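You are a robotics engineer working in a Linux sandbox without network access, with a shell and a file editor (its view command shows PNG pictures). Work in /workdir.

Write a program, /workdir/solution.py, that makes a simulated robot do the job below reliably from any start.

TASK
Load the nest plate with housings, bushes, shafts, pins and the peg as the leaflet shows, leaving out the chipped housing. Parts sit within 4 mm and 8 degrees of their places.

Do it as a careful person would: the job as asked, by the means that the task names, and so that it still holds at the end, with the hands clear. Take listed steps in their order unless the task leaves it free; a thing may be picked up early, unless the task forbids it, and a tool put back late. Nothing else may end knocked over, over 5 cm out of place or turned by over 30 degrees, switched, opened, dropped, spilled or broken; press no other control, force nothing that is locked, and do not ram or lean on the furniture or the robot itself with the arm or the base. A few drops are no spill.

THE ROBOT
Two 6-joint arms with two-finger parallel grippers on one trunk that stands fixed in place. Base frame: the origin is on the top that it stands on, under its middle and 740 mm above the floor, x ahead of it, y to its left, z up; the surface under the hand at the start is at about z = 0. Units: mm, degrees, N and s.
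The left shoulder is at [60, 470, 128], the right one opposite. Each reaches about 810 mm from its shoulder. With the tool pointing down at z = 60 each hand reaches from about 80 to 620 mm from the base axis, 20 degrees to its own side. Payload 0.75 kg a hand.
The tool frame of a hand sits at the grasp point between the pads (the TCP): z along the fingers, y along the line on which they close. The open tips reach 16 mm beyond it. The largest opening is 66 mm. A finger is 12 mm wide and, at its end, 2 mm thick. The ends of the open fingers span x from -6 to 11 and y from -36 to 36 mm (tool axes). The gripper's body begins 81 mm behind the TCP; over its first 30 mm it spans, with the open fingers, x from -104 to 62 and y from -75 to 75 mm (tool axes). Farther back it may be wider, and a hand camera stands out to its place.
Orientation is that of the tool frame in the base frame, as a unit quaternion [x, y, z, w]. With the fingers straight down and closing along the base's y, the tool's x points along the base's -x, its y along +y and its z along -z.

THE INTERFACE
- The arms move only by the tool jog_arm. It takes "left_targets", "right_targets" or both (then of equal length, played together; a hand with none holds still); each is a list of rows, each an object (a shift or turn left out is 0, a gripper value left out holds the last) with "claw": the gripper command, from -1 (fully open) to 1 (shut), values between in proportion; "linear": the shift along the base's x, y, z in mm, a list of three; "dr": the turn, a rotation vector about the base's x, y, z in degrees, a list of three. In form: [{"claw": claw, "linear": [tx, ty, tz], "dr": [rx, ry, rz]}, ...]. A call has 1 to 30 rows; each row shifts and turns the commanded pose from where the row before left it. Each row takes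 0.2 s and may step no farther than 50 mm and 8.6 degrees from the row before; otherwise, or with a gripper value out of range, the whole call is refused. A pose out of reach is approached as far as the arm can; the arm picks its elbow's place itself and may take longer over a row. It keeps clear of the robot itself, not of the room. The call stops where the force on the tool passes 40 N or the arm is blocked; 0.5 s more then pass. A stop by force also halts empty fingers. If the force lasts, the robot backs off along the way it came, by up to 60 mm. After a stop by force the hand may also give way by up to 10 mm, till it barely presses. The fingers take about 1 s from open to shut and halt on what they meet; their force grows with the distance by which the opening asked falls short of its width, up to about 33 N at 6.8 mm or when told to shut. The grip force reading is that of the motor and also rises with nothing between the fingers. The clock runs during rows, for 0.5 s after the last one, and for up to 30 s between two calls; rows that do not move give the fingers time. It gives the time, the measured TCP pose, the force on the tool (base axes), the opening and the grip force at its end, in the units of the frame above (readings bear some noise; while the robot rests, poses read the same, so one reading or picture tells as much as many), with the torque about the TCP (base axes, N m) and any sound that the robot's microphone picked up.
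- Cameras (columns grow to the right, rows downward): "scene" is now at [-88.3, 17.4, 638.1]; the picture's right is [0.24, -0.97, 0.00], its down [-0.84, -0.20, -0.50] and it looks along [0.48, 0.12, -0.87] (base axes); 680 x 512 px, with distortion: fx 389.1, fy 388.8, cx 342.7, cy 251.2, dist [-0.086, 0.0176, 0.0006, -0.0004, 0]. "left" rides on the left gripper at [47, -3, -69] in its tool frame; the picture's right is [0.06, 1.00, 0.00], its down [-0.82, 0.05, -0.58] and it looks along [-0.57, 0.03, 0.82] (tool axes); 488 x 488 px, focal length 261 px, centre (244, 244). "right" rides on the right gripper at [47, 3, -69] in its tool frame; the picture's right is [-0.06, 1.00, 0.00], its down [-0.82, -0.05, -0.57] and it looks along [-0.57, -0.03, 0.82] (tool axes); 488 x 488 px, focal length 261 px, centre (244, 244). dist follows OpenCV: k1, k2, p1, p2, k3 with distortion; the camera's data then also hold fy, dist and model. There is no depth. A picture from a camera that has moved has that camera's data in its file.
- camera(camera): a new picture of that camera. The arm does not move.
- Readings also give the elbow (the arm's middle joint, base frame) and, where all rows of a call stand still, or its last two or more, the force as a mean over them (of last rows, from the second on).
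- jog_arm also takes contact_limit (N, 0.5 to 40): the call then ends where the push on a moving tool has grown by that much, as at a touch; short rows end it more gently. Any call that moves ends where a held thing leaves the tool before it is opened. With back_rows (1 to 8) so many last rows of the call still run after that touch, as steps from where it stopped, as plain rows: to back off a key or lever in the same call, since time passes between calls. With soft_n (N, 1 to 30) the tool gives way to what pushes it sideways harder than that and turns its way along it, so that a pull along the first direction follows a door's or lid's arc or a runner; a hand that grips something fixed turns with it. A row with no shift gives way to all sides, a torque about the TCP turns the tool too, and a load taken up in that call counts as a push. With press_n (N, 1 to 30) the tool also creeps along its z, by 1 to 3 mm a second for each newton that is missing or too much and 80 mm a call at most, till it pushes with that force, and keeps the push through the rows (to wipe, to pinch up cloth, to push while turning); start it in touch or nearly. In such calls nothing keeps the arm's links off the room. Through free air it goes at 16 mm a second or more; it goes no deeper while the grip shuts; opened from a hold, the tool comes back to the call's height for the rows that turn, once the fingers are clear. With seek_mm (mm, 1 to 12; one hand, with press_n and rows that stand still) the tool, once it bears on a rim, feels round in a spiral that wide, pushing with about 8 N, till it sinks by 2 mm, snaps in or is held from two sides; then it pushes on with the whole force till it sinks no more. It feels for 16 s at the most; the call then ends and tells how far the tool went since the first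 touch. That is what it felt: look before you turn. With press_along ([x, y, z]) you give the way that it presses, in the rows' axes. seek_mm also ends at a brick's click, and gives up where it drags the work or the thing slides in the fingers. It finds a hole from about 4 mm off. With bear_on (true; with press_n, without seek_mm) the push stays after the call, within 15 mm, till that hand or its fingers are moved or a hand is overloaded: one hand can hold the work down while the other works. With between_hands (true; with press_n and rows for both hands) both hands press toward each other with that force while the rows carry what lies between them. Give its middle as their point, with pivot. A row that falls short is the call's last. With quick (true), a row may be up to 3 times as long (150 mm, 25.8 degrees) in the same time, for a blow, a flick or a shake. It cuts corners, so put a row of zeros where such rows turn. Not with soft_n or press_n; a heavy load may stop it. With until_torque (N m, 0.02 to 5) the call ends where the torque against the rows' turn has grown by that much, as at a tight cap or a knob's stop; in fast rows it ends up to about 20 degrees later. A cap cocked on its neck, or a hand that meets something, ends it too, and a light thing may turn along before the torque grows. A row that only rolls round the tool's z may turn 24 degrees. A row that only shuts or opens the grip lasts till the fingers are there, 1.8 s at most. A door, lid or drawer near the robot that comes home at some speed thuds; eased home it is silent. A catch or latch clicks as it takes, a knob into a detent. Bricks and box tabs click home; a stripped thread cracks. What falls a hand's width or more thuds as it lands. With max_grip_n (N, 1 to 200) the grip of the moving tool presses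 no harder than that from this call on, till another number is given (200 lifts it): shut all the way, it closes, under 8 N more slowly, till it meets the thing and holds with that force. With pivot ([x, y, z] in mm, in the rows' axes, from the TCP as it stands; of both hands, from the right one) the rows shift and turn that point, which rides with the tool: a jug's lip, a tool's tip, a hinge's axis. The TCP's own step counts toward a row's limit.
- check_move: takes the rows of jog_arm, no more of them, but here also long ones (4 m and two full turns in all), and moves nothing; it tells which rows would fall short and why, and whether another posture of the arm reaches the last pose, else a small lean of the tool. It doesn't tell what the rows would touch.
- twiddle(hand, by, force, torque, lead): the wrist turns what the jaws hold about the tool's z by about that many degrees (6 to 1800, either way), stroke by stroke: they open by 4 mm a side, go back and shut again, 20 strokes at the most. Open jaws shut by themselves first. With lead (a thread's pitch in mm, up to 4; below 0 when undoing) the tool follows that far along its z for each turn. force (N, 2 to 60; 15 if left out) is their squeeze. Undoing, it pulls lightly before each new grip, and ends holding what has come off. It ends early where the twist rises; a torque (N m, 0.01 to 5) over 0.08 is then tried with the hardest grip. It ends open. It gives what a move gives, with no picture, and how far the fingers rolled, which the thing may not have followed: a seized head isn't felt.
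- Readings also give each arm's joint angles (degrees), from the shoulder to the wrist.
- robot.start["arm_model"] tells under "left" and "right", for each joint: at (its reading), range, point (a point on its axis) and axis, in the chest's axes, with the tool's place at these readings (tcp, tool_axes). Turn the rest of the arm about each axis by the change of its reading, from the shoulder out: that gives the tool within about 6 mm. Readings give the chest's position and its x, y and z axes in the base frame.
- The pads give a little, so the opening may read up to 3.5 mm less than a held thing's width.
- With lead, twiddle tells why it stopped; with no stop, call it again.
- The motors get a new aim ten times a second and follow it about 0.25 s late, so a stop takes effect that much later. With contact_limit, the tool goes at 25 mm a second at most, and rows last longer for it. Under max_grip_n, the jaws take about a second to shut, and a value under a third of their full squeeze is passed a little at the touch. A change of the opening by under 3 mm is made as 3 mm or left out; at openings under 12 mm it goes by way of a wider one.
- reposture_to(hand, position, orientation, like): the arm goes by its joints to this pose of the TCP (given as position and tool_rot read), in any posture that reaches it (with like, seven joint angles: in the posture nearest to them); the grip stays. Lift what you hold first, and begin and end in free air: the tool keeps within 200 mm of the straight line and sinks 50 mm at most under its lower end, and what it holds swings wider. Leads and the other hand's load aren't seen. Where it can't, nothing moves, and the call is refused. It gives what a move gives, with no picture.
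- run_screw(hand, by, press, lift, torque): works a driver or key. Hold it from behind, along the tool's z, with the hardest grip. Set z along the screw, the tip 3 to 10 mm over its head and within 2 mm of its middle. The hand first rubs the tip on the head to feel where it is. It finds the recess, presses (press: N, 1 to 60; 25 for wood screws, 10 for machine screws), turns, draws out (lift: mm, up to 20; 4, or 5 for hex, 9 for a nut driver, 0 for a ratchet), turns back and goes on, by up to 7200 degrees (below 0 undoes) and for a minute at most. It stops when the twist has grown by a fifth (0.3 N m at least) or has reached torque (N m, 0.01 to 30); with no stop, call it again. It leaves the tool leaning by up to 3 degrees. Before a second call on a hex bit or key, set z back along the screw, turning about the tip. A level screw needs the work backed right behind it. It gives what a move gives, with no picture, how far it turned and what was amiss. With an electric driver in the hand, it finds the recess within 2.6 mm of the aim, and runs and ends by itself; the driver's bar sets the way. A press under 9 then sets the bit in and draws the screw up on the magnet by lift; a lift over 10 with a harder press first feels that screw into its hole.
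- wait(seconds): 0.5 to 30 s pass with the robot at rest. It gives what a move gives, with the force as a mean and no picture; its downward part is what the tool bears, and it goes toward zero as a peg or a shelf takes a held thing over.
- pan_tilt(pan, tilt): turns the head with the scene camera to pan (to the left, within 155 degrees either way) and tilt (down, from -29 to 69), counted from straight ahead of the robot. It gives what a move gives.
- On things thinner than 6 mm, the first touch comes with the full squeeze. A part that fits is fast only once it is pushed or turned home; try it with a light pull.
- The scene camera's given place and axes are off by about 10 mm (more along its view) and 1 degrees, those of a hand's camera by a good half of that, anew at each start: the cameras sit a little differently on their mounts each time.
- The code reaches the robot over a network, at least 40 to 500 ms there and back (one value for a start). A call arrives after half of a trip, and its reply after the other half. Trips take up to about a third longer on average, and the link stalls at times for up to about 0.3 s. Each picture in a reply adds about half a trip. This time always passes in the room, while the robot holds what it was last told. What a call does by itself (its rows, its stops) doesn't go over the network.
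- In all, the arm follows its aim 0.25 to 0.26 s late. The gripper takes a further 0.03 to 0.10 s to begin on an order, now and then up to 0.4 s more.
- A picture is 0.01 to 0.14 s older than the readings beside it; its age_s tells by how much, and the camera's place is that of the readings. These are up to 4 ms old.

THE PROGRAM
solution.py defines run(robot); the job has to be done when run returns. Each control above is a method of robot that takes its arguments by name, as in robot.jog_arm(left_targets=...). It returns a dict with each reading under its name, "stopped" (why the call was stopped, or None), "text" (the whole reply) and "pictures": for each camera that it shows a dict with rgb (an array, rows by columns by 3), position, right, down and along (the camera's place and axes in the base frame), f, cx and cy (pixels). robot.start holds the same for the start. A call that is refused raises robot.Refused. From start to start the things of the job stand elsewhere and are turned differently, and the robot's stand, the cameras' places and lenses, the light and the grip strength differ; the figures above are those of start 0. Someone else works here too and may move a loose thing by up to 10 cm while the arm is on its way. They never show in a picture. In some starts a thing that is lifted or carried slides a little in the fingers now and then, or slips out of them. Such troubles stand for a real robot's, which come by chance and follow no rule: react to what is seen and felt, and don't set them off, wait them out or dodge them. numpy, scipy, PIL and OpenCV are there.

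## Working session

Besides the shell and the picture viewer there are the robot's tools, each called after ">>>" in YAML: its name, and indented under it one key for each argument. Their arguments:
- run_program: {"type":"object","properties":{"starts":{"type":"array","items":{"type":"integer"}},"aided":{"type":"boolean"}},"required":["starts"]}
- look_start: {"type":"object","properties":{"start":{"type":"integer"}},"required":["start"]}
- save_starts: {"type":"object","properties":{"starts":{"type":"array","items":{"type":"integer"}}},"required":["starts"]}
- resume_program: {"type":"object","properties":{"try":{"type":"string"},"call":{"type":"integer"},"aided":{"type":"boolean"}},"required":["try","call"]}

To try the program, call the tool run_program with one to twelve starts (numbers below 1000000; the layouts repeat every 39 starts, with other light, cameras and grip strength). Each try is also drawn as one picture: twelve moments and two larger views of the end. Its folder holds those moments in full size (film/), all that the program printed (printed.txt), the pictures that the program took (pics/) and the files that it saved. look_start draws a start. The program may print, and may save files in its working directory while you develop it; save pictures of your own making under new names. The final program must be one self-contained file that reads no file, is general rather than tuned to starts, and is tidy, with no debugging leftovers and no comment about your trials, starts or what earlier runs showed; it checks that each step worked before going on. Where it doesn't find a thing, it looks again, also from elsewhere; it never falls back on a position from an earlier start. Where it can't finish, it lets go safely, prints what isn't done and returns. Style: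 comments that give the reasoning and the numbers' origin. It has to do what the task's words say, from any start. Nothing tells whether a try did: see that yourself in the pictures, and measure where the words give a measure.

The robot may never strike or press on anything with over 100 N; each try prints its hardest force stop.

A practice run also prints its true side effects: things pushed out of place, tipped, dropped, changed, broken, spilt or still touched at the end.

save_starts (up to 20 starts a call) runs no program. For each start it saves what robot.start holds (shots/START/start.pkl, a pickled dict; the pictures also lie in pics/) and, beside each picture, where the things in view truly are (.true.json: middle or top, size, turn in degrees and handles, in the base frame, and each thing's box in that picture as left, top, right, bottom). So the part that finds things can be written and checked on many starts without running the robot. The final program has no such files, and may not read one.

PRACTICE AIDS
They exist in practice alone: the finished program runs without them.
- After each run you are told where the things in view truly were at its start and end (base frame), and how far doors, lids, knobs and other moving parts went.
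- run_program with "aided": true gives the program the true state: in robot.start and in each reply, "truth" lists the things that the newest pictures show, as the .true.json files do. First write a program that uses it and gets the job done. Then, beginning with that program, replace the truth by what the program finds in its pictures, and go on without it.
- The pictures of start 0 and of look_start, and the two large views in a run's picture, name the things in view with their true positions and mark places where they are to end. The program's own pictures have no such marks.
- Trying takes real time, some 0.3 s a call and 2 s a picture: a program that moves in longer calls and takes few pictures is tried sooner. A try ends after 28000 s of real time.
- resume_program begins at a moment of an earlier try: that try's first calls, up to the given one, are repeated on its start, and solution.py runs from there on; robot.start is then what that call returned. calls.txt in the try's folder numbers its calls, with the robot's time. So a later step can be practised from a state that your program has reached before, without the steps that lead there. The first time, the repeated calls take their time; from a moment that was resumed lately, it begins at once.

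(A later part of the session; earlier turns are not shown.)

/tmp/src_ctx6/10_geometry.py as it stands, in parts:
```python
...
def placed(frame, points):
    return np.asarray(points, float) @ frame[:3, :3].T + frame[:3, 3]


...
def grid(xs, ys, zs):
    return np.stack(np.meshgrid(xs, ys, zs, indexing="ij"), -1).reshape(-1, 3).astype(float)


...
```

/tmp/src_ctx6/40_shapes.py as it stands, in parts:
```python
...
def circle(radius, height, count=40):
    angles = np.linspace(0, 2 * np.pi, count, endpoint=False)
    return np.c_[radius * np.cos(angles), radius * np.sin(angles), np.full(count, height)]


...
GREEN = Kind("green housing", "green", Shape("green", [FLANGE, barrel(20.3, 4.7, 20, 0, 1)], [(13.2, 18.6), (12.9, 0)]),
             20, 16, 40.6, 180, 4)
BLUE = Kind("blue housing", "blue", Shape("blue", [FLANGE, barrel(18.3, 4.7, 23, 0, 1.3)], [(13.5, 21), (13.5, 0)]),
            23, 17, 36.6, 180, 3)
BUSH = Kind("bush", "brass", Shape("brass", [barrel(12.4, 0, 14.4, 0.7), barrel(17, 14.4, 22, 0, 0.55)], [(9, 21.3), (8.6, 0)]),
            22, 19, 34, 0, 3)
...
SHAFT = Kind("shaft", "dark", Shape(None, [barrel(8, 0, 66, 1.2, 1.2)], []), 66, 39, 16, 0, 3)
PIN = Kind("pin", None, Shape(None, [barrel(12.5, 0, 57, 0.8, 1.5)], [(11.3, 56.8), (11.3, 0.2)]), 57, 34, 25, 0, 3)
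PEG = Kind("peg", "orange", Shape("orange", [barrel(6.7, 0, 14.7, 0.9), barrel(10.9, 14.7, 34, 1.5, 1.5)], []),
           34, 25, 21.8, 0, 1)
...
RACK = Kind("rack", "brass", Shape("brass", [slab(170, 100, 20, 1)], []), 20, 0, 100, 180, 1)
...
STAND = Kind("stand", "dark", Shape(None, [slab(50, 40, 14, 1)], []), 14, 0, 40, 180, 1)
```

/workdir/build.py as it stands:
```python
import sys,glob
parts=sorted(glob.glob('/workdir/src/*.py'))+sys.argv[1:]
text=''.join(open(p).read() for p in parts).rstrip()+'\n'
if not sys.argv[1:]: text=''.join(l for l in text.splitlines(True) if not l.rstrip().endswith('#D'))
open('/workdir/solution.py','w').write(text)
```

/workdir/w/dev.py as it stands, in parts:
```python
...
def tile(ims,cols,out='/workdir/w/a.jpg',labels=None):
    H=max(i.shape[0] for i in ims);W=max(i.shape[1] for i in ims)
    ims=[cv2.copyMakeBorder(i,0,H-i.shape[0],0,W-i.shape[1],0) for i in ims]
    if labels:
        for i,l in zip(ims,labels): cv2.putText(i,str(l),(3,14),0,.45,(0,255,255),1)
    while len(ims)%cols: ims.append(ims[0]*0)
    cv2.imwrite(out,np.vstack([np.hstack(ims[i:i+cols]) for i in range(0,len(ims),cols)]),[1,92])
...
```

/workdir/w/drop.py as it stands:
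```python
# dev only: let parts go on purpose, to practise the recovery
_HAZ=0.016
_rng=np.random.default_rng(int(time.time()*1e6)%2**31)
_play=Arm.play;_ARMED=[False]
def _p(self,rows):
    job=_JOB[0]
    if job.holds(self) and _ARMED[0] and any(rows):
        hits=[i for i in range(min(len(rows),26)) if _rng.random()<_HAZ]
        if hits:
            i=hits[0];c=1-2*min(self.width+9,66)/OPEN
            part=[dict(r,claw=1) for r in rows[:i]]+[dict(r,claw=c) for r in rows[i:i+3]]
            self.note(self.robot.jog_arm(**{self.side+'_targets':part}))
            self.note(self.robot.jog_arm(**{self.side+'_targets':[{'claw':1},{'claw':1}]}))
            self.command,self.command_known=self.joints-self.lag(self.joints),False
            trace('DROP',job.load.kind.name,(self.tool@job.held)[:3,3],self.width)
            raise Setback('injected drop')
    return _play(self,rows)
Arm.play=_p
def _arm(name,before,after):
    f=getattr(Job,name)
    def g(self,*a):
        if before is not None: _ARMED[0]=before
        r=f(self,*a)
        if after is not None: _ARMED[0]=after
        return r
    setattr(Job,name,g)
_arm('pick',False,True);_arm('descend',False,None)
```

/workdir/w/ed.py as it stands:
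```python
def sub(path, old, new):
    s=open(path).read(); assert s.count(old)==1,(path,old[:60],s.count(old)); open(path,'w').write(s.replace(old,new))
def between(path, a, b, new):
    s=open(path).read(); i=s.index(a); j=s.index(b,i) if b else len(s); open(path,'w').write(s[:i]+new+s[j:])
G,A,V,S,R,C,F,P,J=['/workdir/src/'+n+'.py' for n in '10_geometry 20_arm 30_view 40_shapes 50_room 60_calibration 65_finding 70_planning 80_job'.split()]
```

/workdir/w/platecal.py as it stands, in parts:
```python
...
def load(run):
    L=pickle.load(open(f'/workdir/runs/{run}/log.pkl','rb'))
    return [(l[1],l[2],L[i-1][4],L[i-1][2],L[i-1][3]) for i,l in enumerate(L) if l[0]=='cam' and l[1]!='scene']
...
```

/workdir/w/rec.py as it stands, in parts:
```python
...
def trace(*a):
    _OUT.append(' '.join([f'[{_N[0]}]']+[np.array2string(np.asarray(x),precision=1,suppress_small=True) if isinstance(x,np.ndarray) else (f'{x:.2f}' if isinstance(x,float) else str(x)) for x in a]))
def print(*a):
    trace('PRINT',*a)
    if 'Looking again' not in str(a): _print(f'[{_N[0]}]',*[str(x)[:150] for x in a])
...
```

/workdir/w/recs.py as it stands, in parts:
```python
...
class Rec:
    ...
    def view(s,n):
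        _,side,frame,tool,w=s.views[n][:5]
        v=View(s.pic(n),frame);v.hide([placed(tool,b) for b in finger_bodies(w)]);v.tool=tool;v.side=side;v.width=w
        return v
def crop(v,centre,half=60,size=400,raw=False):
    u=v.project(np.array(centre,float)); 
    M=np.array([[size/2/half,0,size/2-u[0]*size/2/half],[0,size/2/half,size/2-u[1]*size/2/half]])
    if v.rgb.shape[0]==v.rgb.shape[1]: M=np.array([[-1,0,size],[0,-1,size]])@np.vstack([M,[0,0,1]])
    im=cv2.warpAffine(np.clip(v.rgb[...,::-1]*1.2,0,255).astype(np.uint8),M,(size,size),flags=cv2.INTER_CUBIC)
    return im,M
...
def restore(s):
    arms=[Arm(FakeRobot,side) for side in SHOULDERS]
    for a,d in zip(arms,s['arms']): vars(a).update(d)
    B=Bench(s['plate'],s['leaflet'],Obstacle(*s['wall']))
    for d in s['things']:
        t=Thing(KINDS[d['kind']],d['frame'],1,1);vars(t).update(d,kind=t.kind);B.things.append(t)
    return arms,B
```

```bash
cd /workdir && python3 - <<'EOF'
exec(open('/workdir/w/ed.py').read())
d='/workdir/w/drop.py'
sub(d,"_HAZ=0.016","_HAZ={'green housing':.002,'blue housing':.002,'bush':.008,'shaft':.012,'pin':.010,'peg':.025};_DROPS=[]")
sub(d,"if _rng.random()<_HAZ]","if _rng.random()<_HAZ[job.load.kind.name]*(job.load.kind.name not in _DROPS)]")
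sub(d,"            trace('DROP'","            _DROPS.append(job.load.kind.name);trace('DROP'")
EOF
python3 build.py w/rec.py w/drop.py && python3 -m pyflakes solution.py 2>&1 | head
```

```text
python3.13: No module named pyflakes
```

>>> run_program:
  starts: [18,20,21,22,23,24,25,26]
  aided: true

```text
start 18: the program ran to its end; ended at 1248 s after 627 calls; force stops 0; side effects: none; picture: runs/017_start18/film.png
truly, at the start (base frame, mm): printed housing middle [71.0, 118.0, 10.0], turned -24.0 degrees; printed housing middle [207.0, 319.0, 12.0], turned -92.0 degrees; flanged bush middle [506.0, -373.0, 11.0], turned 20.0 degrees; steel shaft middle [240.0, -267.0, 38.0], turned -90.0 degrees; thick pin middle [71.0, -162.0, 29.0], turned -152.0 degrees; printed housing middle [231.0, 451.0, 10.0], turned -86.0 degrees; printed housing middle [445.0, 451.0, 12.0], turned 81.0 degrees; flanged bush middle [378.0, -198.0, 11.0], turned 35.0 degrees; steel shaft middle [240.0, -323.0, 38.0], turned -90.0 degrees; thick pin middle [289.0, -192.0, 29.0], turned -91.0 degrees; printed housing middle [353.0, 393.0, 10.0], turned 177.0 degrees; printed housing middle [412.0, 129.0, 12.0], turned 135.0 degrees; flanged bush middle [113.0, -245.0, 11.0], turned -178.0 degrees; steel shaft middle [240.0, -379.0, 38.0], turned -90.0 degrees; thick pin middle [164.0, -56.0, 29.0], turned -138.0 degrees; ready peg middle [555.0, -198.0, 17.0], turned -146.0 degrees
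truly, at the end (base frame, mm): printed housing middle [317.0, -9.0, 24.0], turned -90.0 degrees; printed housing middle [233.0, 161.0, 26.0], turned -90.0 degrees; flanged bush middle [317.0, -9.0, 31.0], turned 64.0 degrees; steel shaft middle [234.0, 77.0, 47.0], turned -60.0 degrees; thick pin middle [233.0, -8.0, 43.0], turned -167.0 degrees; printed housing middle [319.0, 161.0, 24.0], turned -90.0 degrees; printed housing middle [318.0, 76.0, 26.0], turned 90.0 degrees; flanged bush middle [319.0, 161.0, 31.0], turned -74.0 degrees; steel shaft middle [317.0, -9.0, 47.0], turned -74.0 degrees; thick pin middle [318.0, 75.0, 43.0], turned -76.0 degrees; printed housing middle [233.0, 77.0, 24.0], turned 90.0 degrees; printed housing middle [233.0, -8.0, 26.0], turned 90.0 degrees; flanged bush middle [233.0, 77.0, 31.0], turned -179.0 degrees; steel shaft middle [319.0, 160.0, 47.0], turned 1.0 degrees; thick pin middle [233.0, 161.0, 43.0], turned 176.0 degrees; ready peg middle [555.0, -198.0, 17.0], turned -146.0 degrees
[627] Not done: no peg is seated in READY.

start 20: the program ran to its end; ended at 1156 s after 650 calls; force stops 0; side effects: none; picture: runs/017_start20/film.png
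truly, at the start (base frame, mm): printed housing middle [412.0, 441.0, 10.0], turned 92.0 degrees; printed housing middle [250.0, 526.0, 12.0], turned -141.0 degrees; flanged bush middle [503.0, -358.0, 11.0], turned 101.0 degrees; steel shaft middle [320.0, -258.0, 38.0], turned -66.0 degrees; thick pin middle [480.0, -78.0, 29.0], turned -19.0 degrees; printed housing middle [616.0, 448.0, 10.0], turned 5.0 degrees; printed housing middle [162.0, 224.0, 12.0], turned 162.0 degrees; flanged bush middle [143.0, -150.0, 11.0], turned 21.0 degrees; steel shaft middle [343.0, -309.0, 38.0], turned -66.0 degrees; thick pin middle [525.0, -93.0, 29.0], turned 79.0 degrees; printed housing middle [287.0, 331.0, 10.0], turned -118.0 degrees; printed housing middle [507.0, 439.0, 12.0], turned 162.0 degrees; flanged bush middle [160.0, -348.0, 11.0], turned 13.0 degrees; steel shaft middle [366.0, -360.0, 38.0], turned -66.0 degrees; thick pin middle [190.0, -216.0, 29.0], turned -38.0 degrees; ready peg middle [479.0, 46.0, 17.0], turned 139.0 degrees
truly, at the end (base frame, mm): printed housing middle [369.0, 162.0, 24.0], turned 90.0 degrees; printed housing middle [282.0, 162.0, 26.0], turned 89.0 degrees; flanged bush middle [283.0, 75.0, 31.0], turned 162.0 degrees; steel shaft middle [368.0, -8.0, 47.0], turned -35.0 degrees; thick pin middle [283.0, -7.0, 43.0], turned 26.0 degrees; printed housing middle [368.0, -8.0, 24.0], turned -90.0 degrees; printed housing middle [282.0, -7.0, 26.0], turned 90.0 degrees; flanged bush middle [368.0, 162.0, 31.0], turned 29.0 degrees; steel shaft middle [283.0, 76.0, 47.0], turned -21.0 degrees; thick pin middle [368.0, 77.0, 43.0], turned 109.0 degrees; printed housing middle [283.0, 76.0, 24.0], turned -90.0 degrees; printed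 housing middle [368.0, 76.0, 26.0], turned 90.0 degrees; flanged bush middle [368.0, -8.0, 31.0], turned 60.0 degrees; steel shaft middle [369.0, 162.0, 47.0], turned 10.0 degrees; thick pin middle [282.0, 162.0, 43.0], turned -165.0 degrees; ready peg middle [368.0, -83.0, 35.0], turned 124.0 degrees
[650] The plate is loaded.

start 21: the program ran to its end; ended at 363 s after 231 calls; force stops 0; side effects: none; picture: runs/017_start21/film.png
truly, at the start (base frame, mm): printed housing middle [457.0, 123.0, 10.0], turned -44.0 degrees; printed housing middle [228.0, 447.0, 12.0], turned 135.0 degrees; flanged bush middle [234.0, -397.0, 11.0], turned -79.0 degrees; steel shaft middle [226.0, -175.0, 38.0], turned -95.0 degrees; thick pin middle [297.0, -412.0, 29.0], turned -66.0 degrees; printed housing middle [327.0, 251.0, 10.0], turned -152.0 degrees; printed housing middle [379.0, 510.0, 12.0], turned -107.0 degrees; flanged bush middle [391.0, -166.0, 11.0], turned 118.0 degrees; steel shaft middle [222.0, -230.0, 38.0], turned -95.0 degrees; thick pin middle [420.0, -303.0, 29.0], turned -85.0 degrees; printed housing middle [544.0, 413.0, 10.0], turned 101.0 degrees; printed housing middle [477.0, 501.0, 12.0], turned 38.0 degrees; flanged bush middle [388.0, -245.0, 11.0], turned 109.0 degrees; steel shaft middle [217.0, -286.0, 38.0], turned -95.0 degrees; thick pin middle [115.0, 74.0, 29.0], turned -26.0 degrees; ready peg middle [478.0, 41.0, 17.0], turned -32.0 degrees
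truly, at the end (base frame, mm): printed housing middle [283.0, 76.0, 24.0], turned -90.0 degrees; printed housing middle [282.0, 161.0, 26.0], turned 91.0 degrees; flanged bush middle [230.0, -397.0, 11.0], turned -75.0 degrees; steel shaft middle [226.0, -175.0, 38.0], turned -95.0 degrees; thick pin middle [297.0, -412.0, 29.0], turned -66.0 degrees; printed housing middle [369.0, 161.0, 24.0], turned -90.0 degrees; printed housing middle [368.0, 76.0, 26.0], turned -90.0 degrees; flanged bush middle [367.0, -7.0, 31.0], turned 135.0 degrees; steel shaft middle [222.0, -230.0, 38.0], turned -95.0 degrees; thick pin middle [420.0, -303.0, 29.0], turned -85.0 degrees; printed housing middle [367.0, -7.0, 24.0], turned 90.0 degrees; printed housing middle [283.0, -8.0, 26.0], turned -90.0 degrees; flanged bush middle [283.0, 76.0, 31.0], turned -178.0 degrees; steel shaft middle [217.0, -286.0, 38.0], turned -95.0 degrees; thick pin middle [115.0, 74.0, 29.0], turned -26.0 degrees; ready peg middle [478.0, 41.0, 17.0], turned -32.0 degrees
[231] Not done: no bush is seated in A1.
[231] Not done: no shaft is seated in A1.
[231] Not done: no shaft is seated in A3.
[231] Not done: no shaft is seated in B2.
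[231] Not done: no pin is seated in A2.
[231] Not done: no pin is seated in B1.
[231] Not done: no pin is seated in B3.
[231] Not done: no peg is seated in READY.
       ~~~~^^^^^^^^^^^^^
  File "solution.py", line 1874, in run
    job.work()
    ~~~~~~~~^^
  File "solution.py", line 1845, in work
    self.hunt(*self.missing.pop(0))
    ~~~~~~~~~^^^^^^^^^^^^^^^^^^^^^^
  File "solution.py", line 1501, in hunt
    thing = self.bench.find_astray(views, kind, spot)
  File "solution.py", line 1930, in _f
    t=time.process_time();r=_fa(self,views,kind,spot)
                            ~~~^^^^^^^^^^^^^^^^^^^^^^
  File "solution.py", line 1093, in find_astray
    thing = Thing(kind, frame, sureness, np.linalg.norm(frame[:3, 3] - views[0].eye))
                                                                       ~~~~~^^^
IndexError: list index out of range

start 22: the program ran to its end; ended at 468 s after 279 calls; force stops 0; side effects: none; picture: runs/017_start22/film.png
truly, at the start (base frame, mm): printed housing middle [203.0, 323.0, 10.0], turned 78.0 degrees; printed housing middle [43.0, 265.0, 12.0], turned 46.0 degrees; flanged bush middle [352.0, -402.0, 11.0], turned -131.0 degrees; steel shaft middle [198.0, -309.0, 38.0], turned -90.0 degrees; thick pin middle [366.0, -273.0, 29.0], turned -56.0 degrees; printed housing middle [289.0, 282.0, 10.0], turned -115.0 degrees; printed housing middle [121.0, 90.0, 12.0], turned 45.0 degrees; flanged bush middle [322.0, -482.0, 11.0], turned -101.0 degrees; steel shaft middle [198.0, -365.0, 38.0], turned -90.0 degrees; thick pin middle [519.0, -339.0, 29.0], turned -105.0 degrees; printed housing middle [553.0, 255.0, 10.0], turned 69.0 degrees; printed housing middle [427.0, 394.0, 12.0],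 turned -49.0 degrees; flanged bush middle [433.0, 1.0, 11.0], turned -168.0 degrees; steel shaft middle [198.0, -421.0, 38.0], turned -90.0 degrees; thick pin middle [121.0, -253.0, 29.0], turned 10.0 degrees; ready peg middle [387.0, -203.0, 17.0], turned -62.0 degrees
truly, at the end (base frame, mm): printed housing middle [317.0, -58.0, 24.0], turned 91.0 degrees; printed housing middle [232.0, 111.0, 26.0], turned 90.0 degrees; flanged bush middle [317.0, -58.0, 31.0], turned -87.0 degrees; steel shaft middle [198.0, -309.0, 38.0], turned -90.0 degrees; thick pin middle [366.0, -273.0, 29.0], turned -56.0 degrees; printed housing middle [318.0, 111.0, 24.0], turned -90.0 degrees; printed housing middle [318.0, 26.0, 26.0], turned 90.0 degrees; flanged bush middle [231.0, 28.0, 31.0], turned -30.0 degrees; steel shaft middle [197.0, -365.0, 38.0], turned -91.0 degrees; thick pin middle [519.0, -339.0, 29.0], turned -105.0 degrees; printed housing middle [231.0, 28.0, 24.0], turned -90.0 degrees; printed housing middle [231.0, -59.0, 26.0], turned -90.0 degrees; flanged bush middle [318.0, 110.0, 31.0], turned 177.0 degrees; steel shaft middle [197.0, -421.0, 38.0], turned -90.0 degrees; thick pin middle [121.0, -253.0, 29.0], turned 10.0 degrees; ready peg middle [387.0, -203.0, 17.0], turned -62.0 degrees
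[279] Not done: no shaft is seated in A1.
[279] Not done: no shaft is seated in A3.
[279] Not done: no shaft is seated in B2.
[279] Not done: no pin is seated in A2.
[279] Not done: no pin is seated in B1.
[279] Not done: no pin is seated in B3.
[279] Not done: no peg is seated in READY.
       ~~~~^^^^^^^^^^^^^
  File "solution.py", line 1874, in run
    job.work()
    ~~~~~~~~^^
  File "solution.py", line 1845, in work
    self.hunt(*self.missing.pop(0))
    ~~~~~~~~~^^^^^^^^^^^^^^^^^^^^^^
  File "solution.py", line 1501, in hunt
    thing = self.bench.find_astray(views, kind, spot)
  File "solution.py", line 1930, in _f
    t=time.process_time();r=_fa(self,views,kind,spot)
                            ~~~^^^^^^^^^^^^^^^^^^^^^^
  File "solution.py", line 1093, in find_astray
    thing = Thing(kind, frame, sureness, np.linalg.norm(frame[:3, 3] - views[0].eye))
                                                                       ~~~~~^^^
IndexError: list index out of range

start 23: the program ran to its end; ended at 1178 s after 631 calls; force stops 0; side effects: np shaft on the floor; picture: runs/017_start23/film.png
truly, at the start (base frame, mm): printed housing middle [163.0, 115.0, 10.0], turned 35.0 degrees; printed housing middle [216.0, 476.0, 12.0], turned 3.0 degrees; flanged bush middle [461.0, 75.0, 11.0], turned -21.0 degrees; steel shaft middle [317.0, -129.0, 38.0], turned -90.0 degrees; thick pin middle [346.0, -307.0, 29.0], turned 179.0 degrees; printed housing middle [198.0, 281.0, 10.0], turned 126.0 degrees; printed housing middle [315.0, 403.0, 12.0], turned -37.0 degrees; flanged bush middle [404.0, -325.0, 11.0], turned 94.0 degrees; steel shaft middle [316.0, -185.0, 38.0], turned -90.0 degrees; thick pin middle [149.0, -69.0, 29.0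], turned -151.0 degrees; printed housing middle [322.0, 696.0, 10.0], turned -160.0 degrees; printed housing middle [467.0, 528.0, 12.0], turned -154.0 degrees; flanged bush middle [164.0, -307.0, 11.0], turned 111.0 degrees; steel shaft middle [316.0, -241.0, 38.0], turned -90.0 degrees; thick pin middle [297.0, -66.0, 29.0], turned -16.0 degrees; ready peg middle [549.0, -85.0, 17.0], turned 64.0 degrees
truly, at the end (base frame, mm): printed housing middle [368.0, 262.0, 24.0], turned 90.0 degrees; printed housing middle [368.0, 176.0, 26.0], turned -90.0 degrees; flanged bush middle [283.0, 178.0, 31.0], turned -36.0 degrees; steel shaft middle [368.0, 261.0, 47.0], turned -61.0 degrees; thick pin middle [346.0, -307.0, 29.0], turned 179.0 degrees; printed housing middle [368.0, 91.0, 24.0], turned 90.0 degrees; printed housing middle [283.0, 261.0, 26.0], turned -91.0 degrees; flanged bush middle [368.0, 262.0, 31.0], turned 35.0 degrees; thick pin middle [149.0, -69.0, 29.0], turned -151.0 degrees; printed housing middle [283.0, 178.0, 24.0], turned 90.0 degrees; printed housing middle [283.0, 91.0, 26.0], turned 90.0 degrees; flanged bush middle [369.0, 91.0, 31.0], turned -145.0 degrees; steel shaft middle [369.0, 91.0, 47.0], turned -76.0 degrees; thick pin middle [297.0, -66.0, 29.0], turned -16.0 degrees; ready peg middle [549.0, -85.0, 17.0], turned 64.0 degrees; chipped housing middle [445.0, 395.0, 10.0], turned -100.0 degrees
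[631] Not done: no shaft is seated in B2.
[631] Not done: no pin is seated in A2.
[631] Not done: no pin is seated in B1.
[631] Not done: no pin is seated in B3.
[631] Not done: no peg is seated in READY.

start 24: the program ran to its end; ended at 721 s after 393 calls; force stops 0; side effects: none; picture: runs/017_start24/film.png
truly, at the start (base frame, mm): printed housing middle [283.0, 314.0, 10.0], turned 114.0 degrees; printed housing middle [325.0, 528.0, 12.0], turned -97.0 degrees; flanged bush middle [120.0, -305.0, 11.0], turned 35.0 degrees; steel shaft middle [238.0, -165.0, 38.0], turned -105.0 degrees; thick pin middle [158.0, -61.0, 29.0], turned 10.0 degrees; printed housing middle [46.0, 326.0, 10.0], turned 40.0 degrees; printed housing middle [388.0, 415.0, 12.0], turned 0.0 degrees; flanged bush middle [359.0, -295.0, 11.0], turned -138.0 degrees; steel shaft middle [224.0, -219.0, 38.0], turned -105.0 degrees; thick pin middle [308.0, -376.0, 29.0], turned 13.0 degrees; printed housing middle [473.0, 449.0, 10.0], turned 16.0 degrees; printed housing middle [492.0, 188.0, 12.0], turned 95.0 degrees; flanged bush middle [521.0, -346.0, 11.0], turned 25.0 degrees; steel shaft middle [209.0, -273.0, 38.0], turned -105.0 degrees; thick pin middle [444.0, -65.0, 29.0], turned -86.0 degrees; ready peg middle [309.0, -454.0, 17.0], turned -176.0 degrees
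truly, at the end (base frame, mm): printed housing middle [369.0, -9.0, 24.0], turned 90.0 degrees; printed housing middle [369.0, 76.0, 26.0], turned -91.0 degrees; flanged bush middle [100.0, -350.0, 11.0], turned -70.0 degrees; steel shaft middle [238.0, -165.0, 38.0], turned -105.0 degrees; thick pin middle [158.0, -61.0, 29.0], turned 10.0 degrees; printed housing middle [369.0, 161.0, 24.0], turned 90.0 degrees; printed housing middle [283.0, -8.0, 26.0], turned -90.0 degrees; flanged bush middle [368.0, -9.0, 31.0], turned -106.0 degrees; steel shaft middle [224.0, -219.0, 38.0], turned -105.0 degrees; thick pin middle [308.0, -376.0, 29.0], turned 13.0 degrees; printed housing middle [283.0, 77.0, 24.0], turned -90.0 degrees; printed housing middle [283.0, 161.0, 26.0], turned 90.0 degrees; flanged bush middle [368.0, 161.0, 31.0], turned 134.0 degrees; steel shaft middle [209.0, -273.0, 38.0], turned -105.0 degrees; thick pin middle [444.0, -65.0, 29.0], turned -86.0 degrees; ready peg middle [309.0, -454.0, 17.0], turned -176.0 degrees
[393] Not done: no bush is seated in B2.
[393] Not done: no shaft is seated in A1.
[393] Not done: no shaft is seated in A3.
[393] Not done: no shaft is seated in B2.
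[393] Not done: no pin is seated in A2.
[393] Not done: no pin is seated in B1.
[393] Not done: no pin is seated in B3.
[393] Not done: no peg is seated in READY.
       ~~~~^^^^^^^^^^^^^
  File "solution.py", line 1874, in run
    job.work()
    ~~~~~~~~^^
  File "solution.py", line 1845, in work
    self.hunt(*self.missing.pop(0))
    ~~~~~~~~~^^^^^^^^^^^^^^^^^^^^^^
  File "solution.py", line 1501, in hunt
    thing = self.bench.find_astray(views, kind, spot)
  File "solution.py", line 1930, in _f
    t=time.process_time();r=_fa(self,views,kind,spot)
                            ~~~^^^^^^^^^^^^^^^^^^^^^^
  File "solution.py", line 1093, in find_astray
    thing = Thing(kind, frame, sureness, np.linalg.norm(frame[:3, 3] - views[0].eye))
                                                                       ~~~~~^^^
IndexError: list index out of range

start 25: the program ran to its end; ended at 574 s after 327 calls; force stops 0; side effects: none; picture: runs/017_start25/film.png
truly, at the start (base frame, mm): printed housing middle [320.0, 146.0, 10.0], turned 15.0 degrees; printed housing middle [81.0, 257.0, 12.0], turned -65.0 degrees; flanged bush middle [126.0, -144.0, 11.0], turned 135.0 degrees; steel shaft middle [197.0, -316.0, 38.0], turned -74.0 degrees; thick pin middle [553.0, -343.0, 29.0], turned 81.0 degrees; printed housing middle [356.0, 257.0, 10.0], turned -120.0 degrees; printed housing middle [382.0, 363.0, 12.0], turned -123.0 degrees; flanged bush middle [470.0, -168.0, 11.0], turned -77.0 degrees; steel shaft middle [212.0, -370.0, 38.0], turned -74.0 degrees; thick pin middle [356.0, -514.0, 29.0], turned 86.0 degrees; printed housing middle [515.0, 306.0, 10.0], turned -97.0 degrees; printed housing middle [89.0, 100.0, 12.0],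 turned 142.0 degrees; flanged bush middle [395.0, -254.0, 11.0], turned -128.0 degrees; steel shaft middle [227.0, -424.0, 38.0], turned -74.0 degrees; thick pin middle [496.0, -243.0, 29.0], turned 145.0 degrees; ready peg middle [417.0, -331.0, 17.0], turned 19.0 degrees
truly, at the end (base frame, mm): printed housing middle [282.0, -24.0, 24.0], turned 90.0 degrees; printed housing middle [81.0, 257.0, 12.0], turned -65.0 degrees; flanged bush middle [126.0, -144.0, 11.0], turned 135.0 degrees; steel shaft middle [197.0, -316.0, 38.0], turned -74.0 degrees; thick pin middle [553.0, -343.0, 29.0], turned 81.0 degrees; printed housing middle [369.0, 61.0, 24.0], turned -90.0 degrees; printed housing middle [341.0, 231.0, 12.0], turned 10.0 degrees; flanged bush middle [470.0, -168.0, 11.0], turned -77.0 degrees; steel shaft middle [212.0, -370.0, 38.0], turned -74.0 degrees; thick pin middle [356.0, -514.0, 29.0], turned 86.0 degrees; printed housing middle [369.0, -109.0, 24.0], turned -90.0 degrees; printed housing middle [89.0, 100.0, 12.0], turned 142.0 degrees; flanged bush middle [395.0, -254.0, 11.0], turned -128.0 degrees; steel shaft middle [227.0, -424.0, 38.0], turned -74.0 degrees; thick pin middle [496.0, -243.0, 29.0], turned 145.0 degrees; ready peg middle [417.0, -331.0, 17.0], turned 19.0 degrees
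[327] Not done: no blue housing is seated in A2.
[327] Not done: no blue housing is seated in B1.
[327] Not done: no blue housing is seated in B3.
[327] Not done: no bush is seated in A1.
[327] Not done: no bush is seated in A3.
[327] Not done: no bush is seated in B2.
[327] Not done: no shaft is seated in A1.
[327] Not done: no shaft is seated in A3.
[327] Not done: no shaft is seated in B2.
[327] Not done: no pin is seated in A2.
[327] Not done: no pin is seated in B1.
[327] Not done: no pin is seated in B3.
[327] Not done: no peg is seated in READY.

start 26: the program ran to its end; ended at 1400 s after 642 calls; force stops 0; side effects: none; picture: runs/017_start26/film.png
truly, at the start (base frame, mm): printed housing middle [484.0, 296.0, 10.0], turned 33.0 degrees; printed housing middle [191.0, 389.0, 12.0], turned 124.0 degrees; flanged bush middle [135.0, 74.0, 11.0], turned 160.0 degrees; steel shaft middle [171.0, -169.0, 38.0], turned -101.0 degrees; thick pin middle [90.0, -312.0, 29.0], turned 88.0 degrees; printed housing middle [128.0, 276.0, 10.0], turned 146.0 degrees; printed housing middle [296.0, 406.0, 12.0], turned -137.0 degrees; flanged bush middle [321.0, -327.0, 11.0], turned -108.0 degrees; steel shaft middle [161.0, -224.0, 38.0], turned -101.0 degrees; thick pin middle [198.0, -368.0, 29.0], turned -12.0 degrees; printed housing middle [231.0, 287.0, 10.0], turned -160.0 degrees; printed housing middle [343.0, 594.0, 12.0], turned 176.0 degrees; flanged bush middle [405.0, -361.0, 11.0], turned -178.0 degrees; steel shaft middle [151.0, -279.0, 38.0], turned -101.0 degrees; thick pin middle [408.0, -129.0, 29.0], turned 91.0 degrees; ready peg middle [382.0, -9.0, 17.0], turned -11.0 degrees
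truly, at the end (base frame, mm): printed housing middle [318.0, -8.0, 24.0], turned -90.0 degrees; printed housing middle [318.0, 77.0, 26.0], turned 91.0 degrees; flanged bush middle [318.0, 161.0, 31.0], turned -170.0 degrees; steel shaft middle [318.0, 160.0, 47.0], turned -70.0 degrees; thick pin middle [232.0, -9.0, 43.0], turned 108.0 degrees; printed housing middle [233.0, 78.0, 24.0], turned 90.0 degrees; printed housing middle [232.0, -9.0, 26.0], turned 90.0 degrees; flanged bush middle [319.0, -8.0, 31.0], turned -75.0 degrees; steel shaft middle [234.0, 78.0, 47.0], turned 118.0 degrees; thick pin middle [251.0, -253.0, 13.0], turned -12.0 degrees; printed housing middle [318.0, 161.0, 24.0], turned -90.0 degrees; printed housing middle [232.0, 161.0, 26.0], turned 90.0 degrees; flanged bush middle [234.0, 78.0, 31.0], turned -120.0 degrees; steel shaft middle [319.0, -8.0, 47.0], turned -100.0 degrees; thick pin middle [232.0, 161.0, 43.0], turned 108.0 degrees; ready peg middle [382.0, -9.0, 17.0], turned -11.0 degrees
[642] Not done: no pin is seated in A2.
[642] Not done: no peg is seated in READY.
```

```bash
cd /workdir; cat > w/sm.py <<'EOF'
# short story of a run's troubles
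import sys,re,glob
for d in sorted(glob.glob(f'/workdir/runs/{sys.argv[1]}*')):
    print('==',d.split('/')[-1]);lo,hi=(int(sys.argv[2]),int(sys.argv[3])) if sys.argv[2:] else (None,None)
    last=None;hunts=0
    for l in open(d+'/trace.txt'):
        m=re.match(r'\[(\d+)\] +(.*)',l)
        if not m: continue
        n,t=int(m.group(1)),re.sub(r' +',' ',m.group(2)).replace('[ ','[').replace(' ]',']')
        if lo is not None:
            if lo<=n<=hi: print(n,t[:170])
            continue
        if t.startswith('found'):
            if float(t.split()[-3])<.2: hunts+=1;continue
            t=t[:t.index(' cpu')]
        if re.match(r'DROP|PRINT (Look|While)|found|righting|set down|!!|review',t):
            if hunts: print(f'  ({hunts} empty hunts)');hunts=0
            t=t.replace('PRINT Looking again: ','* ')[:130]
            if t!=last and 'injected' not in t: print(n,t)
            last=t
    if hunts: print(f'  ({hunts} empty hunts)')
EOF
python3 w/sm.py 017
```

```text
== 017_start18
61 * a chipped housing stays where it is.
140 DROP blue housing [249.6 3.8 92.6] 0.00
148 found [340.9 78.7 29.3] lean 0.94 0.94
154 found [340.7 77.4 28.8] lean 0.11 0.91
160 review 3
267 DROP bush [130.3 21.4 90.2] 0.00
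275 found [89.9 -16.7 9.9] lean 179.06 0.83
281 found [90.3 -17.7 10.7] lean 178.83 0.91
288 review 3
294 righting bush 1.67 left [486.1 -86.2 19.2 -41.9 49.] [336.9 -87.4 20.5 -107.6 -40.]
311 set down [3.2 1.7 -16.7] 92.17 0.36
317 found [75.6 130.7 14.2] lean 70.48 0.90
317 righting bush 2.89 left [344.5 -85.1 22.8 69. -20.5] [342.6 -86.5 27.4 -138.5 50.]
335 set down [1.2 0.3 0.3] 0.38 0.00
341 found [81.5 131.1 11.] lean 0.00 0.86
373 DROP shaft [240.3 -324.7 88.6] 0.00
381 found [241. -321.9 37.1] lean 0.54 0.75
388 review 3
453 set down [0.3 0.2 -0.1] 0.26 1.00
554 * no hand can get at a peg.
560 found [553.7 -190.8 17.] lean 0.00 0.90
560 * no hand can get at a peg.
566 found [553.5 -190.9 17.] lean 0.00 0.90
566 * no hand can get at a peg.
572 found [553.6 -191. 17.] lean 0.00 0.90
572 * no hand can get at a peg.
578 found [553.9 -190.9 17.] lean 0.00 0.91
578 * no hand can get at a peg.
584 found [553.9 -190.7 17.] lean 0.00 0.93
584 * no hand can get at a peg.
590 found [553.5 -190.9 17.] lean 0.00 0.93
590 * no hand can get at a peg.
596 found [553.8 -190.8 17.] lean 0.00 0.93
596 * no hand can get at a peg.
602 found [553.4 -190.9 17.] lean 0.00 0.93
602 * no hand can get at a peg.
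608 found [553.4 -190.8 17.] lean 0.00 0.95
608 * no hand can get at a peg.
614 found [553.8 -190.9 17.] lean 0.00 0.90
614 * no hand can get at a peg.
620 found [553.7 -191. 17.] lean 0.00 0.93
620 * no hand can get at a peg.
626 found [553.6 -191. 17.] lean 0.00 0.91
626 * no hand can get at a peg.
== 017_start20
79 * a chipped housing stays where it is.
235 DROP bush [360.6 163.2 46.5] 0.00
243 found [365.4 162.9 39.2] lean 28.88 0.45
249 found [365.2 163. 39.2] lean 28.79 0.47
255 review 3
261 righting bush 0.01 left [441.5 -44.8 55.5 25.4 -8.] [292.6 -34.2 31.1 4.2 20.]
278 set down [-1.6 1.5 2.1] 0.50 0.68
377 set down [-0.1 0.4 -0.5] 0.31 1.00
416 DROP pin [272.7 -2.4 90.9] 0.00
  (1 empty hunts)
431 review 3
  (5 empty hunts)
563 found [81. 66.7 11.8] lean 89.30 0.75
569 found [81. 63. 12.6] lean 90.31 0.74
569 righting pin 0.19 left [402.4 -86. 21. -55.8 50.3] [392.2 -80.5 37.4 20.5 -40.]
586 set down [0.5 -1.6 -0.6] 0.27 1.00
643 review 3
== 017_start21
36 * a chipped housing stays where it is.
228 !! jog_arm stopped in row 6 (right hand): the held thing left the tool; the commanded pose is now the measured one []
228 * stopped in row 6 (right hand): the held thing left the tool.
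== 017_start22
59 * a chipped housing stays where it is.
207 DROP bush [319. -483.5 88.7] 0.00
215 found [319.9 -483.8 11.] lean 0.00 0.88
221 review 3
276 DROP shaft [193.6 -365.9 57.2] 0.00
== 017_start23
44 DROP green housing [375.4 260.8 94.2] 0.00
52 found [383.5 259.1 27.8] lean 0.99 0.94
52 review 0
100 * a chipped housing stays where it is.
233 DROP bush [375.3 87.6 62.5] 0.00
242 found [369.6 91.6 39.8] lean 30.64 0.74
248 review 3
248 righting bush 0.00 left [488.5 -50.9 57.3 28.5 9.8] [350.3 -74.3 28.2 -0.7 -20.]
267 set down [0.1 1. -0.5] 0.51 0.87
380 DROP shaft [191.7 -18.5 93.7] 0.00
  (1 empty hunts)
395 review 3
  (1 empty hunts)
443 * a shaft is not where it was.
  (1 empty hunts)
  (1 empty hunts)
575 found [360.3 -4.1 41.4] lean 41.97 0.32
581 found [530.3 58.5 20.9] lean 90.13 0.75
581 * no hand can get at a shaft.
588 found [530.9 58.2 19.2] lean 89.86 0.77
588 * no hand can get at a shaft.
594 found [530.2 60.6 19.8] lean 90.62 0.82
594 * no hand can get at a shaft.
600 found [530.3 13.1 20.] lean 88.19 0.83
606 found [530.7 6.4 18.8] lean 89.70 0.87
606 * no hand can get at a shaft.
612 found [530.2 58.1 19.5] lean 89.67 0.83
618 found [530.8 11.7 18.6] lean 89.18 0.82
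618 * no hand can get at a shaft.
624 found [530.1 12.7 20.] lean 90.45 0.85
624 * no hand can get at a shaft.
630 found [530.8 6.2 18.5] lean 90.00 0.84
630 * no hand can get at a shaft.
== 017_start24
36 * a chipped housing stays where it is.
221 * a blue housing would not go into B3.
231 set down [-0.4 0.8 0.7] 0.33 0.97
237 review 3
249 DROP blue housing [287.3 -5.4 92.] 0.00
257 found [285.4 4.2 29.9] lean 0.78 0.93
263 review 3
321 DROP bush [290.6 77.9 49.3] 0.00
330 found [289.8 83.5 40.3] lean 28.13 0.81
336 review 3
336 righting bush 0.00 left [449.1 -59.2 57.9 -31.5 8.1] [405.5 -74.8 26.8 -0.2 -20.]
353 set down [0.4 0.3 -2.1] 0.23 0.94
389 !! jog_arm stopped in row 6 (right hand): the held thing left the tool; the commanded pose is now the measured one []
389 * stopped in row 6 (right hand): the held thing left the tool.
== 017_start25
59 * a chipped housing stays where it is.
122 DROP blue housing [280.1 64.1 94.] 0.00
  (1 empty hunts)
137 review 3
146 * a blue housing is not where it was.
== 017_start26
36 * a chipped housing stays where it is.
210 DROP bush [330.8 -9.2 90.6] 0.00
218 found [484.3 -73.4 10.6] lean 176.27 0.83
224 found [483. -74.1 10.9] lean 178.01 0.93
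231 review 3
231 righting bush 0.54 left [686. -52.1 19.3 -13.1 51.] [243.8 -44.4 20.2 74.4 -40.]
249 set down [-3.1 0.8 -17.4] 89.82 0.29
255 found [226.7 302.2 14.8] lean 71.40 0.97
255 righting bush 1.84 left [231.6 -48.8 21.9 -106.9 -31.4] [525.7 -43.5 27.9 -16.5 40.]
273 set down [0.8 -0.4 -1.4] 0.48 0.09
279 found [442.7 111.8 11.] lean 0.00 0.89
364 DROP shaft [169.5 -221.3 94.1] 0.00
372 found [210.9 -229.2 26.6] lean 90.96 0.87
378 found [209.9 -229.9 28.2] lean 89.51 0.95
385 review 3
385 righting shaft 2.57 right [289.2 55.4 35.7 -63.7 -39.5] [394.5 40.7 47.5 124.3 50.]
404 set down [-1. 0.6 -1.] 0.18 0.71
517 DROP pin [283. -12.5 86.4] 0.00
  (1 empty hunts)
532 review 3
545 * no hand can get at a pin.
  (3 empty hunts)
569 found [574.8 -186.4 17.1] lean 96.50 0.29
575 found [551.5 -168.8 22.2] lean 91.03 0.28
581 found [258.8 -252.2 13.2] lean 90.14 0.88
587 found [259.1 -251.8 12.2] lean 90.45 0.80
587 * no hand can get at a pin.
593 found [259.1 -251.7 12.5] lean 89.45 0.80
593 * no hand can get at a pin.
599 found [259.1 -251.7 12.9] lean 89.69 0.77
599 * no hand can get at a pin.
605 found [258.9 -251.9 12.6] lean 90.26 0.77
605 * no hand can get at a pin.
611 found [259.2 -252.1 12.9] lean 90.19 0.78
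611 * no hand can get at a pin.
617 found [259.1 -251.9 12.5] lean 90.03 0.78
617 * no hand can get at a pin.
623 found [259.1 -251.7 12.4] lean 89.39 0.80
623 * no hand can get at a pin.
629 found [259. -252. 12.6] lean 90.30 0.76
629 * no hand can get at a pin.
635 found [259. -251.9 12.9] lean 90.31 0.75
635 * no hand can get at a pin.
641 found [258.9 -251.7 12.6] lean 90.49 0.73
```

```bash
cd /workdir && cat > w/top.py <<'EOF'
# top view of what the program believes: python3 w/top.py RUN:CALL ...
exec(open('/workdir/w/recs.py').read())
def top(B,marks=(),sc=.55):
    W,Hh=int(1500*sc),int(950*sc);im=np.full((Hh,W,3),235,np.uint8)
    px=lambda p:(np.c_[750-np.atleast_2d(p)[:,1],800-np.atleast_2d(p)[:,0]]*sc).round().astype(np.int32)
    def poly(P,c,fill=True):
        h=cv2.convexHull(px(P))
        cv2.fillConvexPoly(im,h,c) if fill else cv2.polylines(im,[h],True,c,1)
    for o in B.fixtures:
        P=placed(o.frame,grid([-o.half[0],o.half[0]],[-o.half[1],o.half[1]],[0]));P=(P[:,None]+circle(o.radius+.1,0,24)).reshape(-1,3);poly(P,(90,90,90),False)
    col={GREEN:(80,180,0),BLUE:(200,50,0),BUSH:(0,170,220),SHAFT:(0,0,0),PIN:(130,130,130),PEG:(0,100,255),RACK:(120,230,230),STAND:(60,60,60)}
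    for k in (RACK,STAND,GREEN,BLUE,BUSH,SHAFT,PIN,PEG):
        for t in B.things:
            if t.kind is k:
                for b in t.bodies: poly(b,col[k])
    for m in marks: cv2.drawMarker(im,tuple(px(np.array(m))[0].tolist()),(0,0,255),cv2.MARKER_CROSS,10)
    return im
def state(a):
    r,n=a.split(':');S=pickle.load(open(glob.glob(f'/workdir/runs/{r}*')[0]+'/states.pkl','rb'))
    return S[max(k for k in S if k<=int(n))]
if __name__=='__main__' and sys.argv[0].endswith('top.py'):
    tile([top(restore(state(a))[1]) for a in sys.argv[1:]],2,labels=sys.argv[1:])
EOF
OMP_NUM_THREADS=1 python3 w/top.py 017_start18:560 017_start26:545 017_start26:593 017_start25:146; python3 w/sm.py 017_start25 118 330 | grep -v "hunt\|found" | cut -c1-140 | head -30
```

```text
== 017_start25
118 width 35.80
122 DROP blue housing [280.1 64.1 94.] 0.00
122 PRINT Looking again: injected drop.
130 seen blue housing A2 [0.7 2.6 -0.1 -0. 0. 0.] 0.12 [0.1 1. 0.9]
130 seen blue housing B1 [-0.3 0.6 0.1 -0. 0. -0.] 0.09 [1. 1. 1.]
137 review 3
137 seen green housing A1 [-0.2 -1.7 0. -0. 0.1 0.1] 0.88 [0.1 1. 0.5]
137 seen green housing B2 [-1.1 -0.1 0.4 -0. 0.1 -0.2] 0.84 [1. 0.7 1.]
137 seen green housing A3 [-1.4 -1.4 0. 0.1 -0.1 0.2] 0.88 [1. 0.9 1.]
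144 blue housing left [354.3 242.] -> B1
146 PRINT Looking again: a blue housing is not where it was.
153 blue housing left [354.6 241.9] -> B1
155 PRINT Looking again: a blue housing is not where it was.
162 blue housing left [354.1 242.] -> B1
164 PRINT Looking again: a blue housing is not where it was.
171 blue housing left [350.2 240.8] -> B1
173 PRINT Looking again: a blue housing is not where it was.
180 blue housing left [354.6 241.7] -> B1
182 PRINT Looking again: a blue housing is not where it was.
189 blue housing left [350.1 240.9] -> B1
191 PRINT Looking again: a blue housing is not where it was.
198 blue housing left [350.5 240.9] -> B1
200 PRINT Looking again: a blue housing is not where it was.
207 blue housing left [354. 241.9] -> B1
209 PRINT Looking again: a blue housing is not where it was.
216 blue housing left [350.7 240.8] -> B1
218 PRINT Looking again: a blue housing is not where it was.
225 blue housing left [350.4 241.] -> B1
227 PRINT Looking again: a blue housing is not where it was.
```

View /workdir/w/a.jpg

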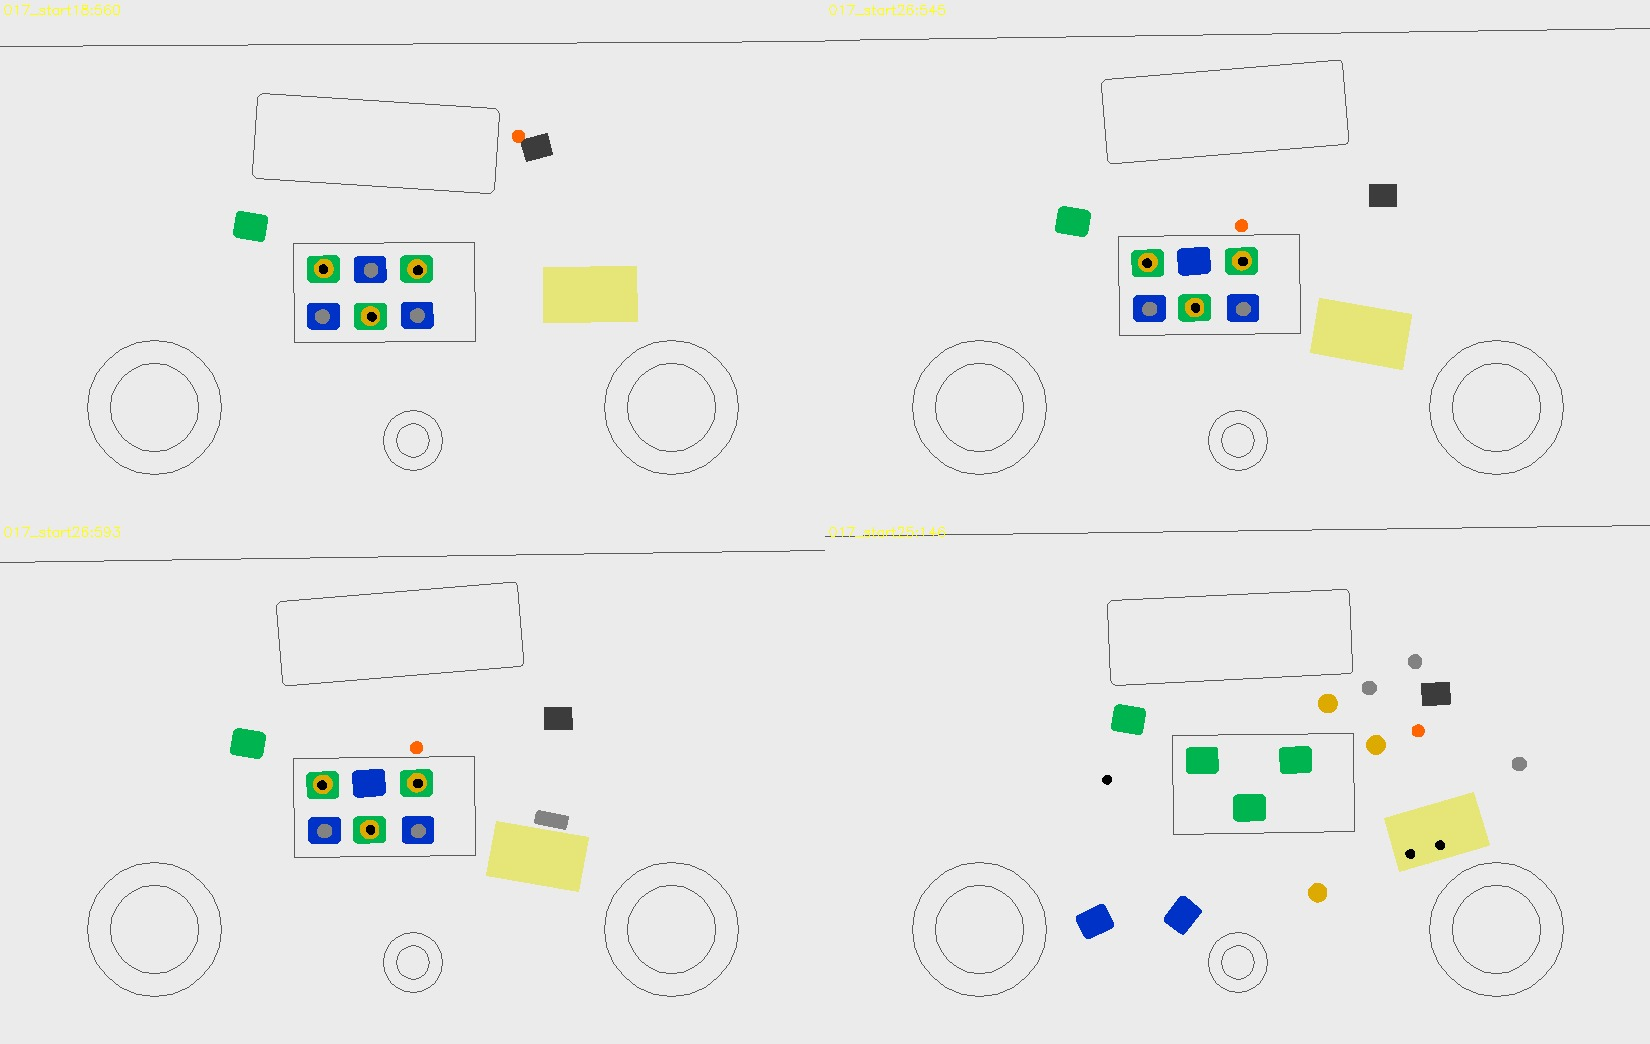

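```bash
cd /workdir && cat > w/cr.py <<'EOF'
# crops: python3 w/cr.py RUN:CALL:x,y,z[:half] ...   (CALL may be a-b for all views in that range)
exec(open('/workdir/w/recs.py').read())
ims=[];lab=[];RR={}
for a in sys.argv[1:]:
    r,n,p,*h=a.split(':');R=RR.setdefault(r,None) or Rec(r);RR[r]=R
    lo,hi=(map(int,n.split('-')) if '-' in n else (int(n),)*2)
    for m in sorted(R.views):
        if lo<=m<=hi:
            v=R.view(m)
            im=crop(v,np.array(p.split(','),float),int(h[0]) if h else 90,320)[0] if p else cv2.resize(np.clip(v.rgb[::-1,::-1,::-1]*1.2,0,255).astype(np.uint8),(320,320),interpolation=cv2.INTER_AREA)
            ims.append(im);lab.append(f'{r[-2:]} {m}')
tile(ims,5,labels=lab)
EOF
OMP_NUM_THREADS=1 python3 w/cr.py 017_start18:555-560:553,-191,17 017_start25:124-130: 017_start25:146:345,235,10 017_start26:582-587:259,-252,12 017_start24:190-204:283,-8,20:110; python3 w/sm.py 017_start24 180 200 | cut -c1-110; python3 w/sm.py 017_start26 540 546
```

```text
== 017_start24
182 descend 3 [0.4 -0.5 1.8]
183 plunge [0.1 0.4 4.9]
184 wiggled [-1. 0.4 4.9]
187 held [-0. -0.2 0.7 0. 0.3 -0.] 0.99 121
187 seat [1.8 0.4 0.] 0.65 26
189 held [0.1 -0.1 0.6 0. 0.2 0.] 0.98 120
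189 seat [1.7 0. 0.1] 0.74 23
190 descend 1 [0.2 0.5 -0.2]
191 plunge [0.1 -0.8 4.5]
192 wiggled [-0.1 0.7 4.2]
195 held [0. -0.1 0.7 0. -0.2 0.2] 0.99 120
195 seat [1.9 0.4 -0.] 0.58 24
197 held [-0. -0.1 0.9 -0.1 -0.2 0.] 0.99 119
197 seat [1.4 0.2 0.] 0.70 23
== 017_start26
545 PRINT Looking again: no hand can get at a pin.
```

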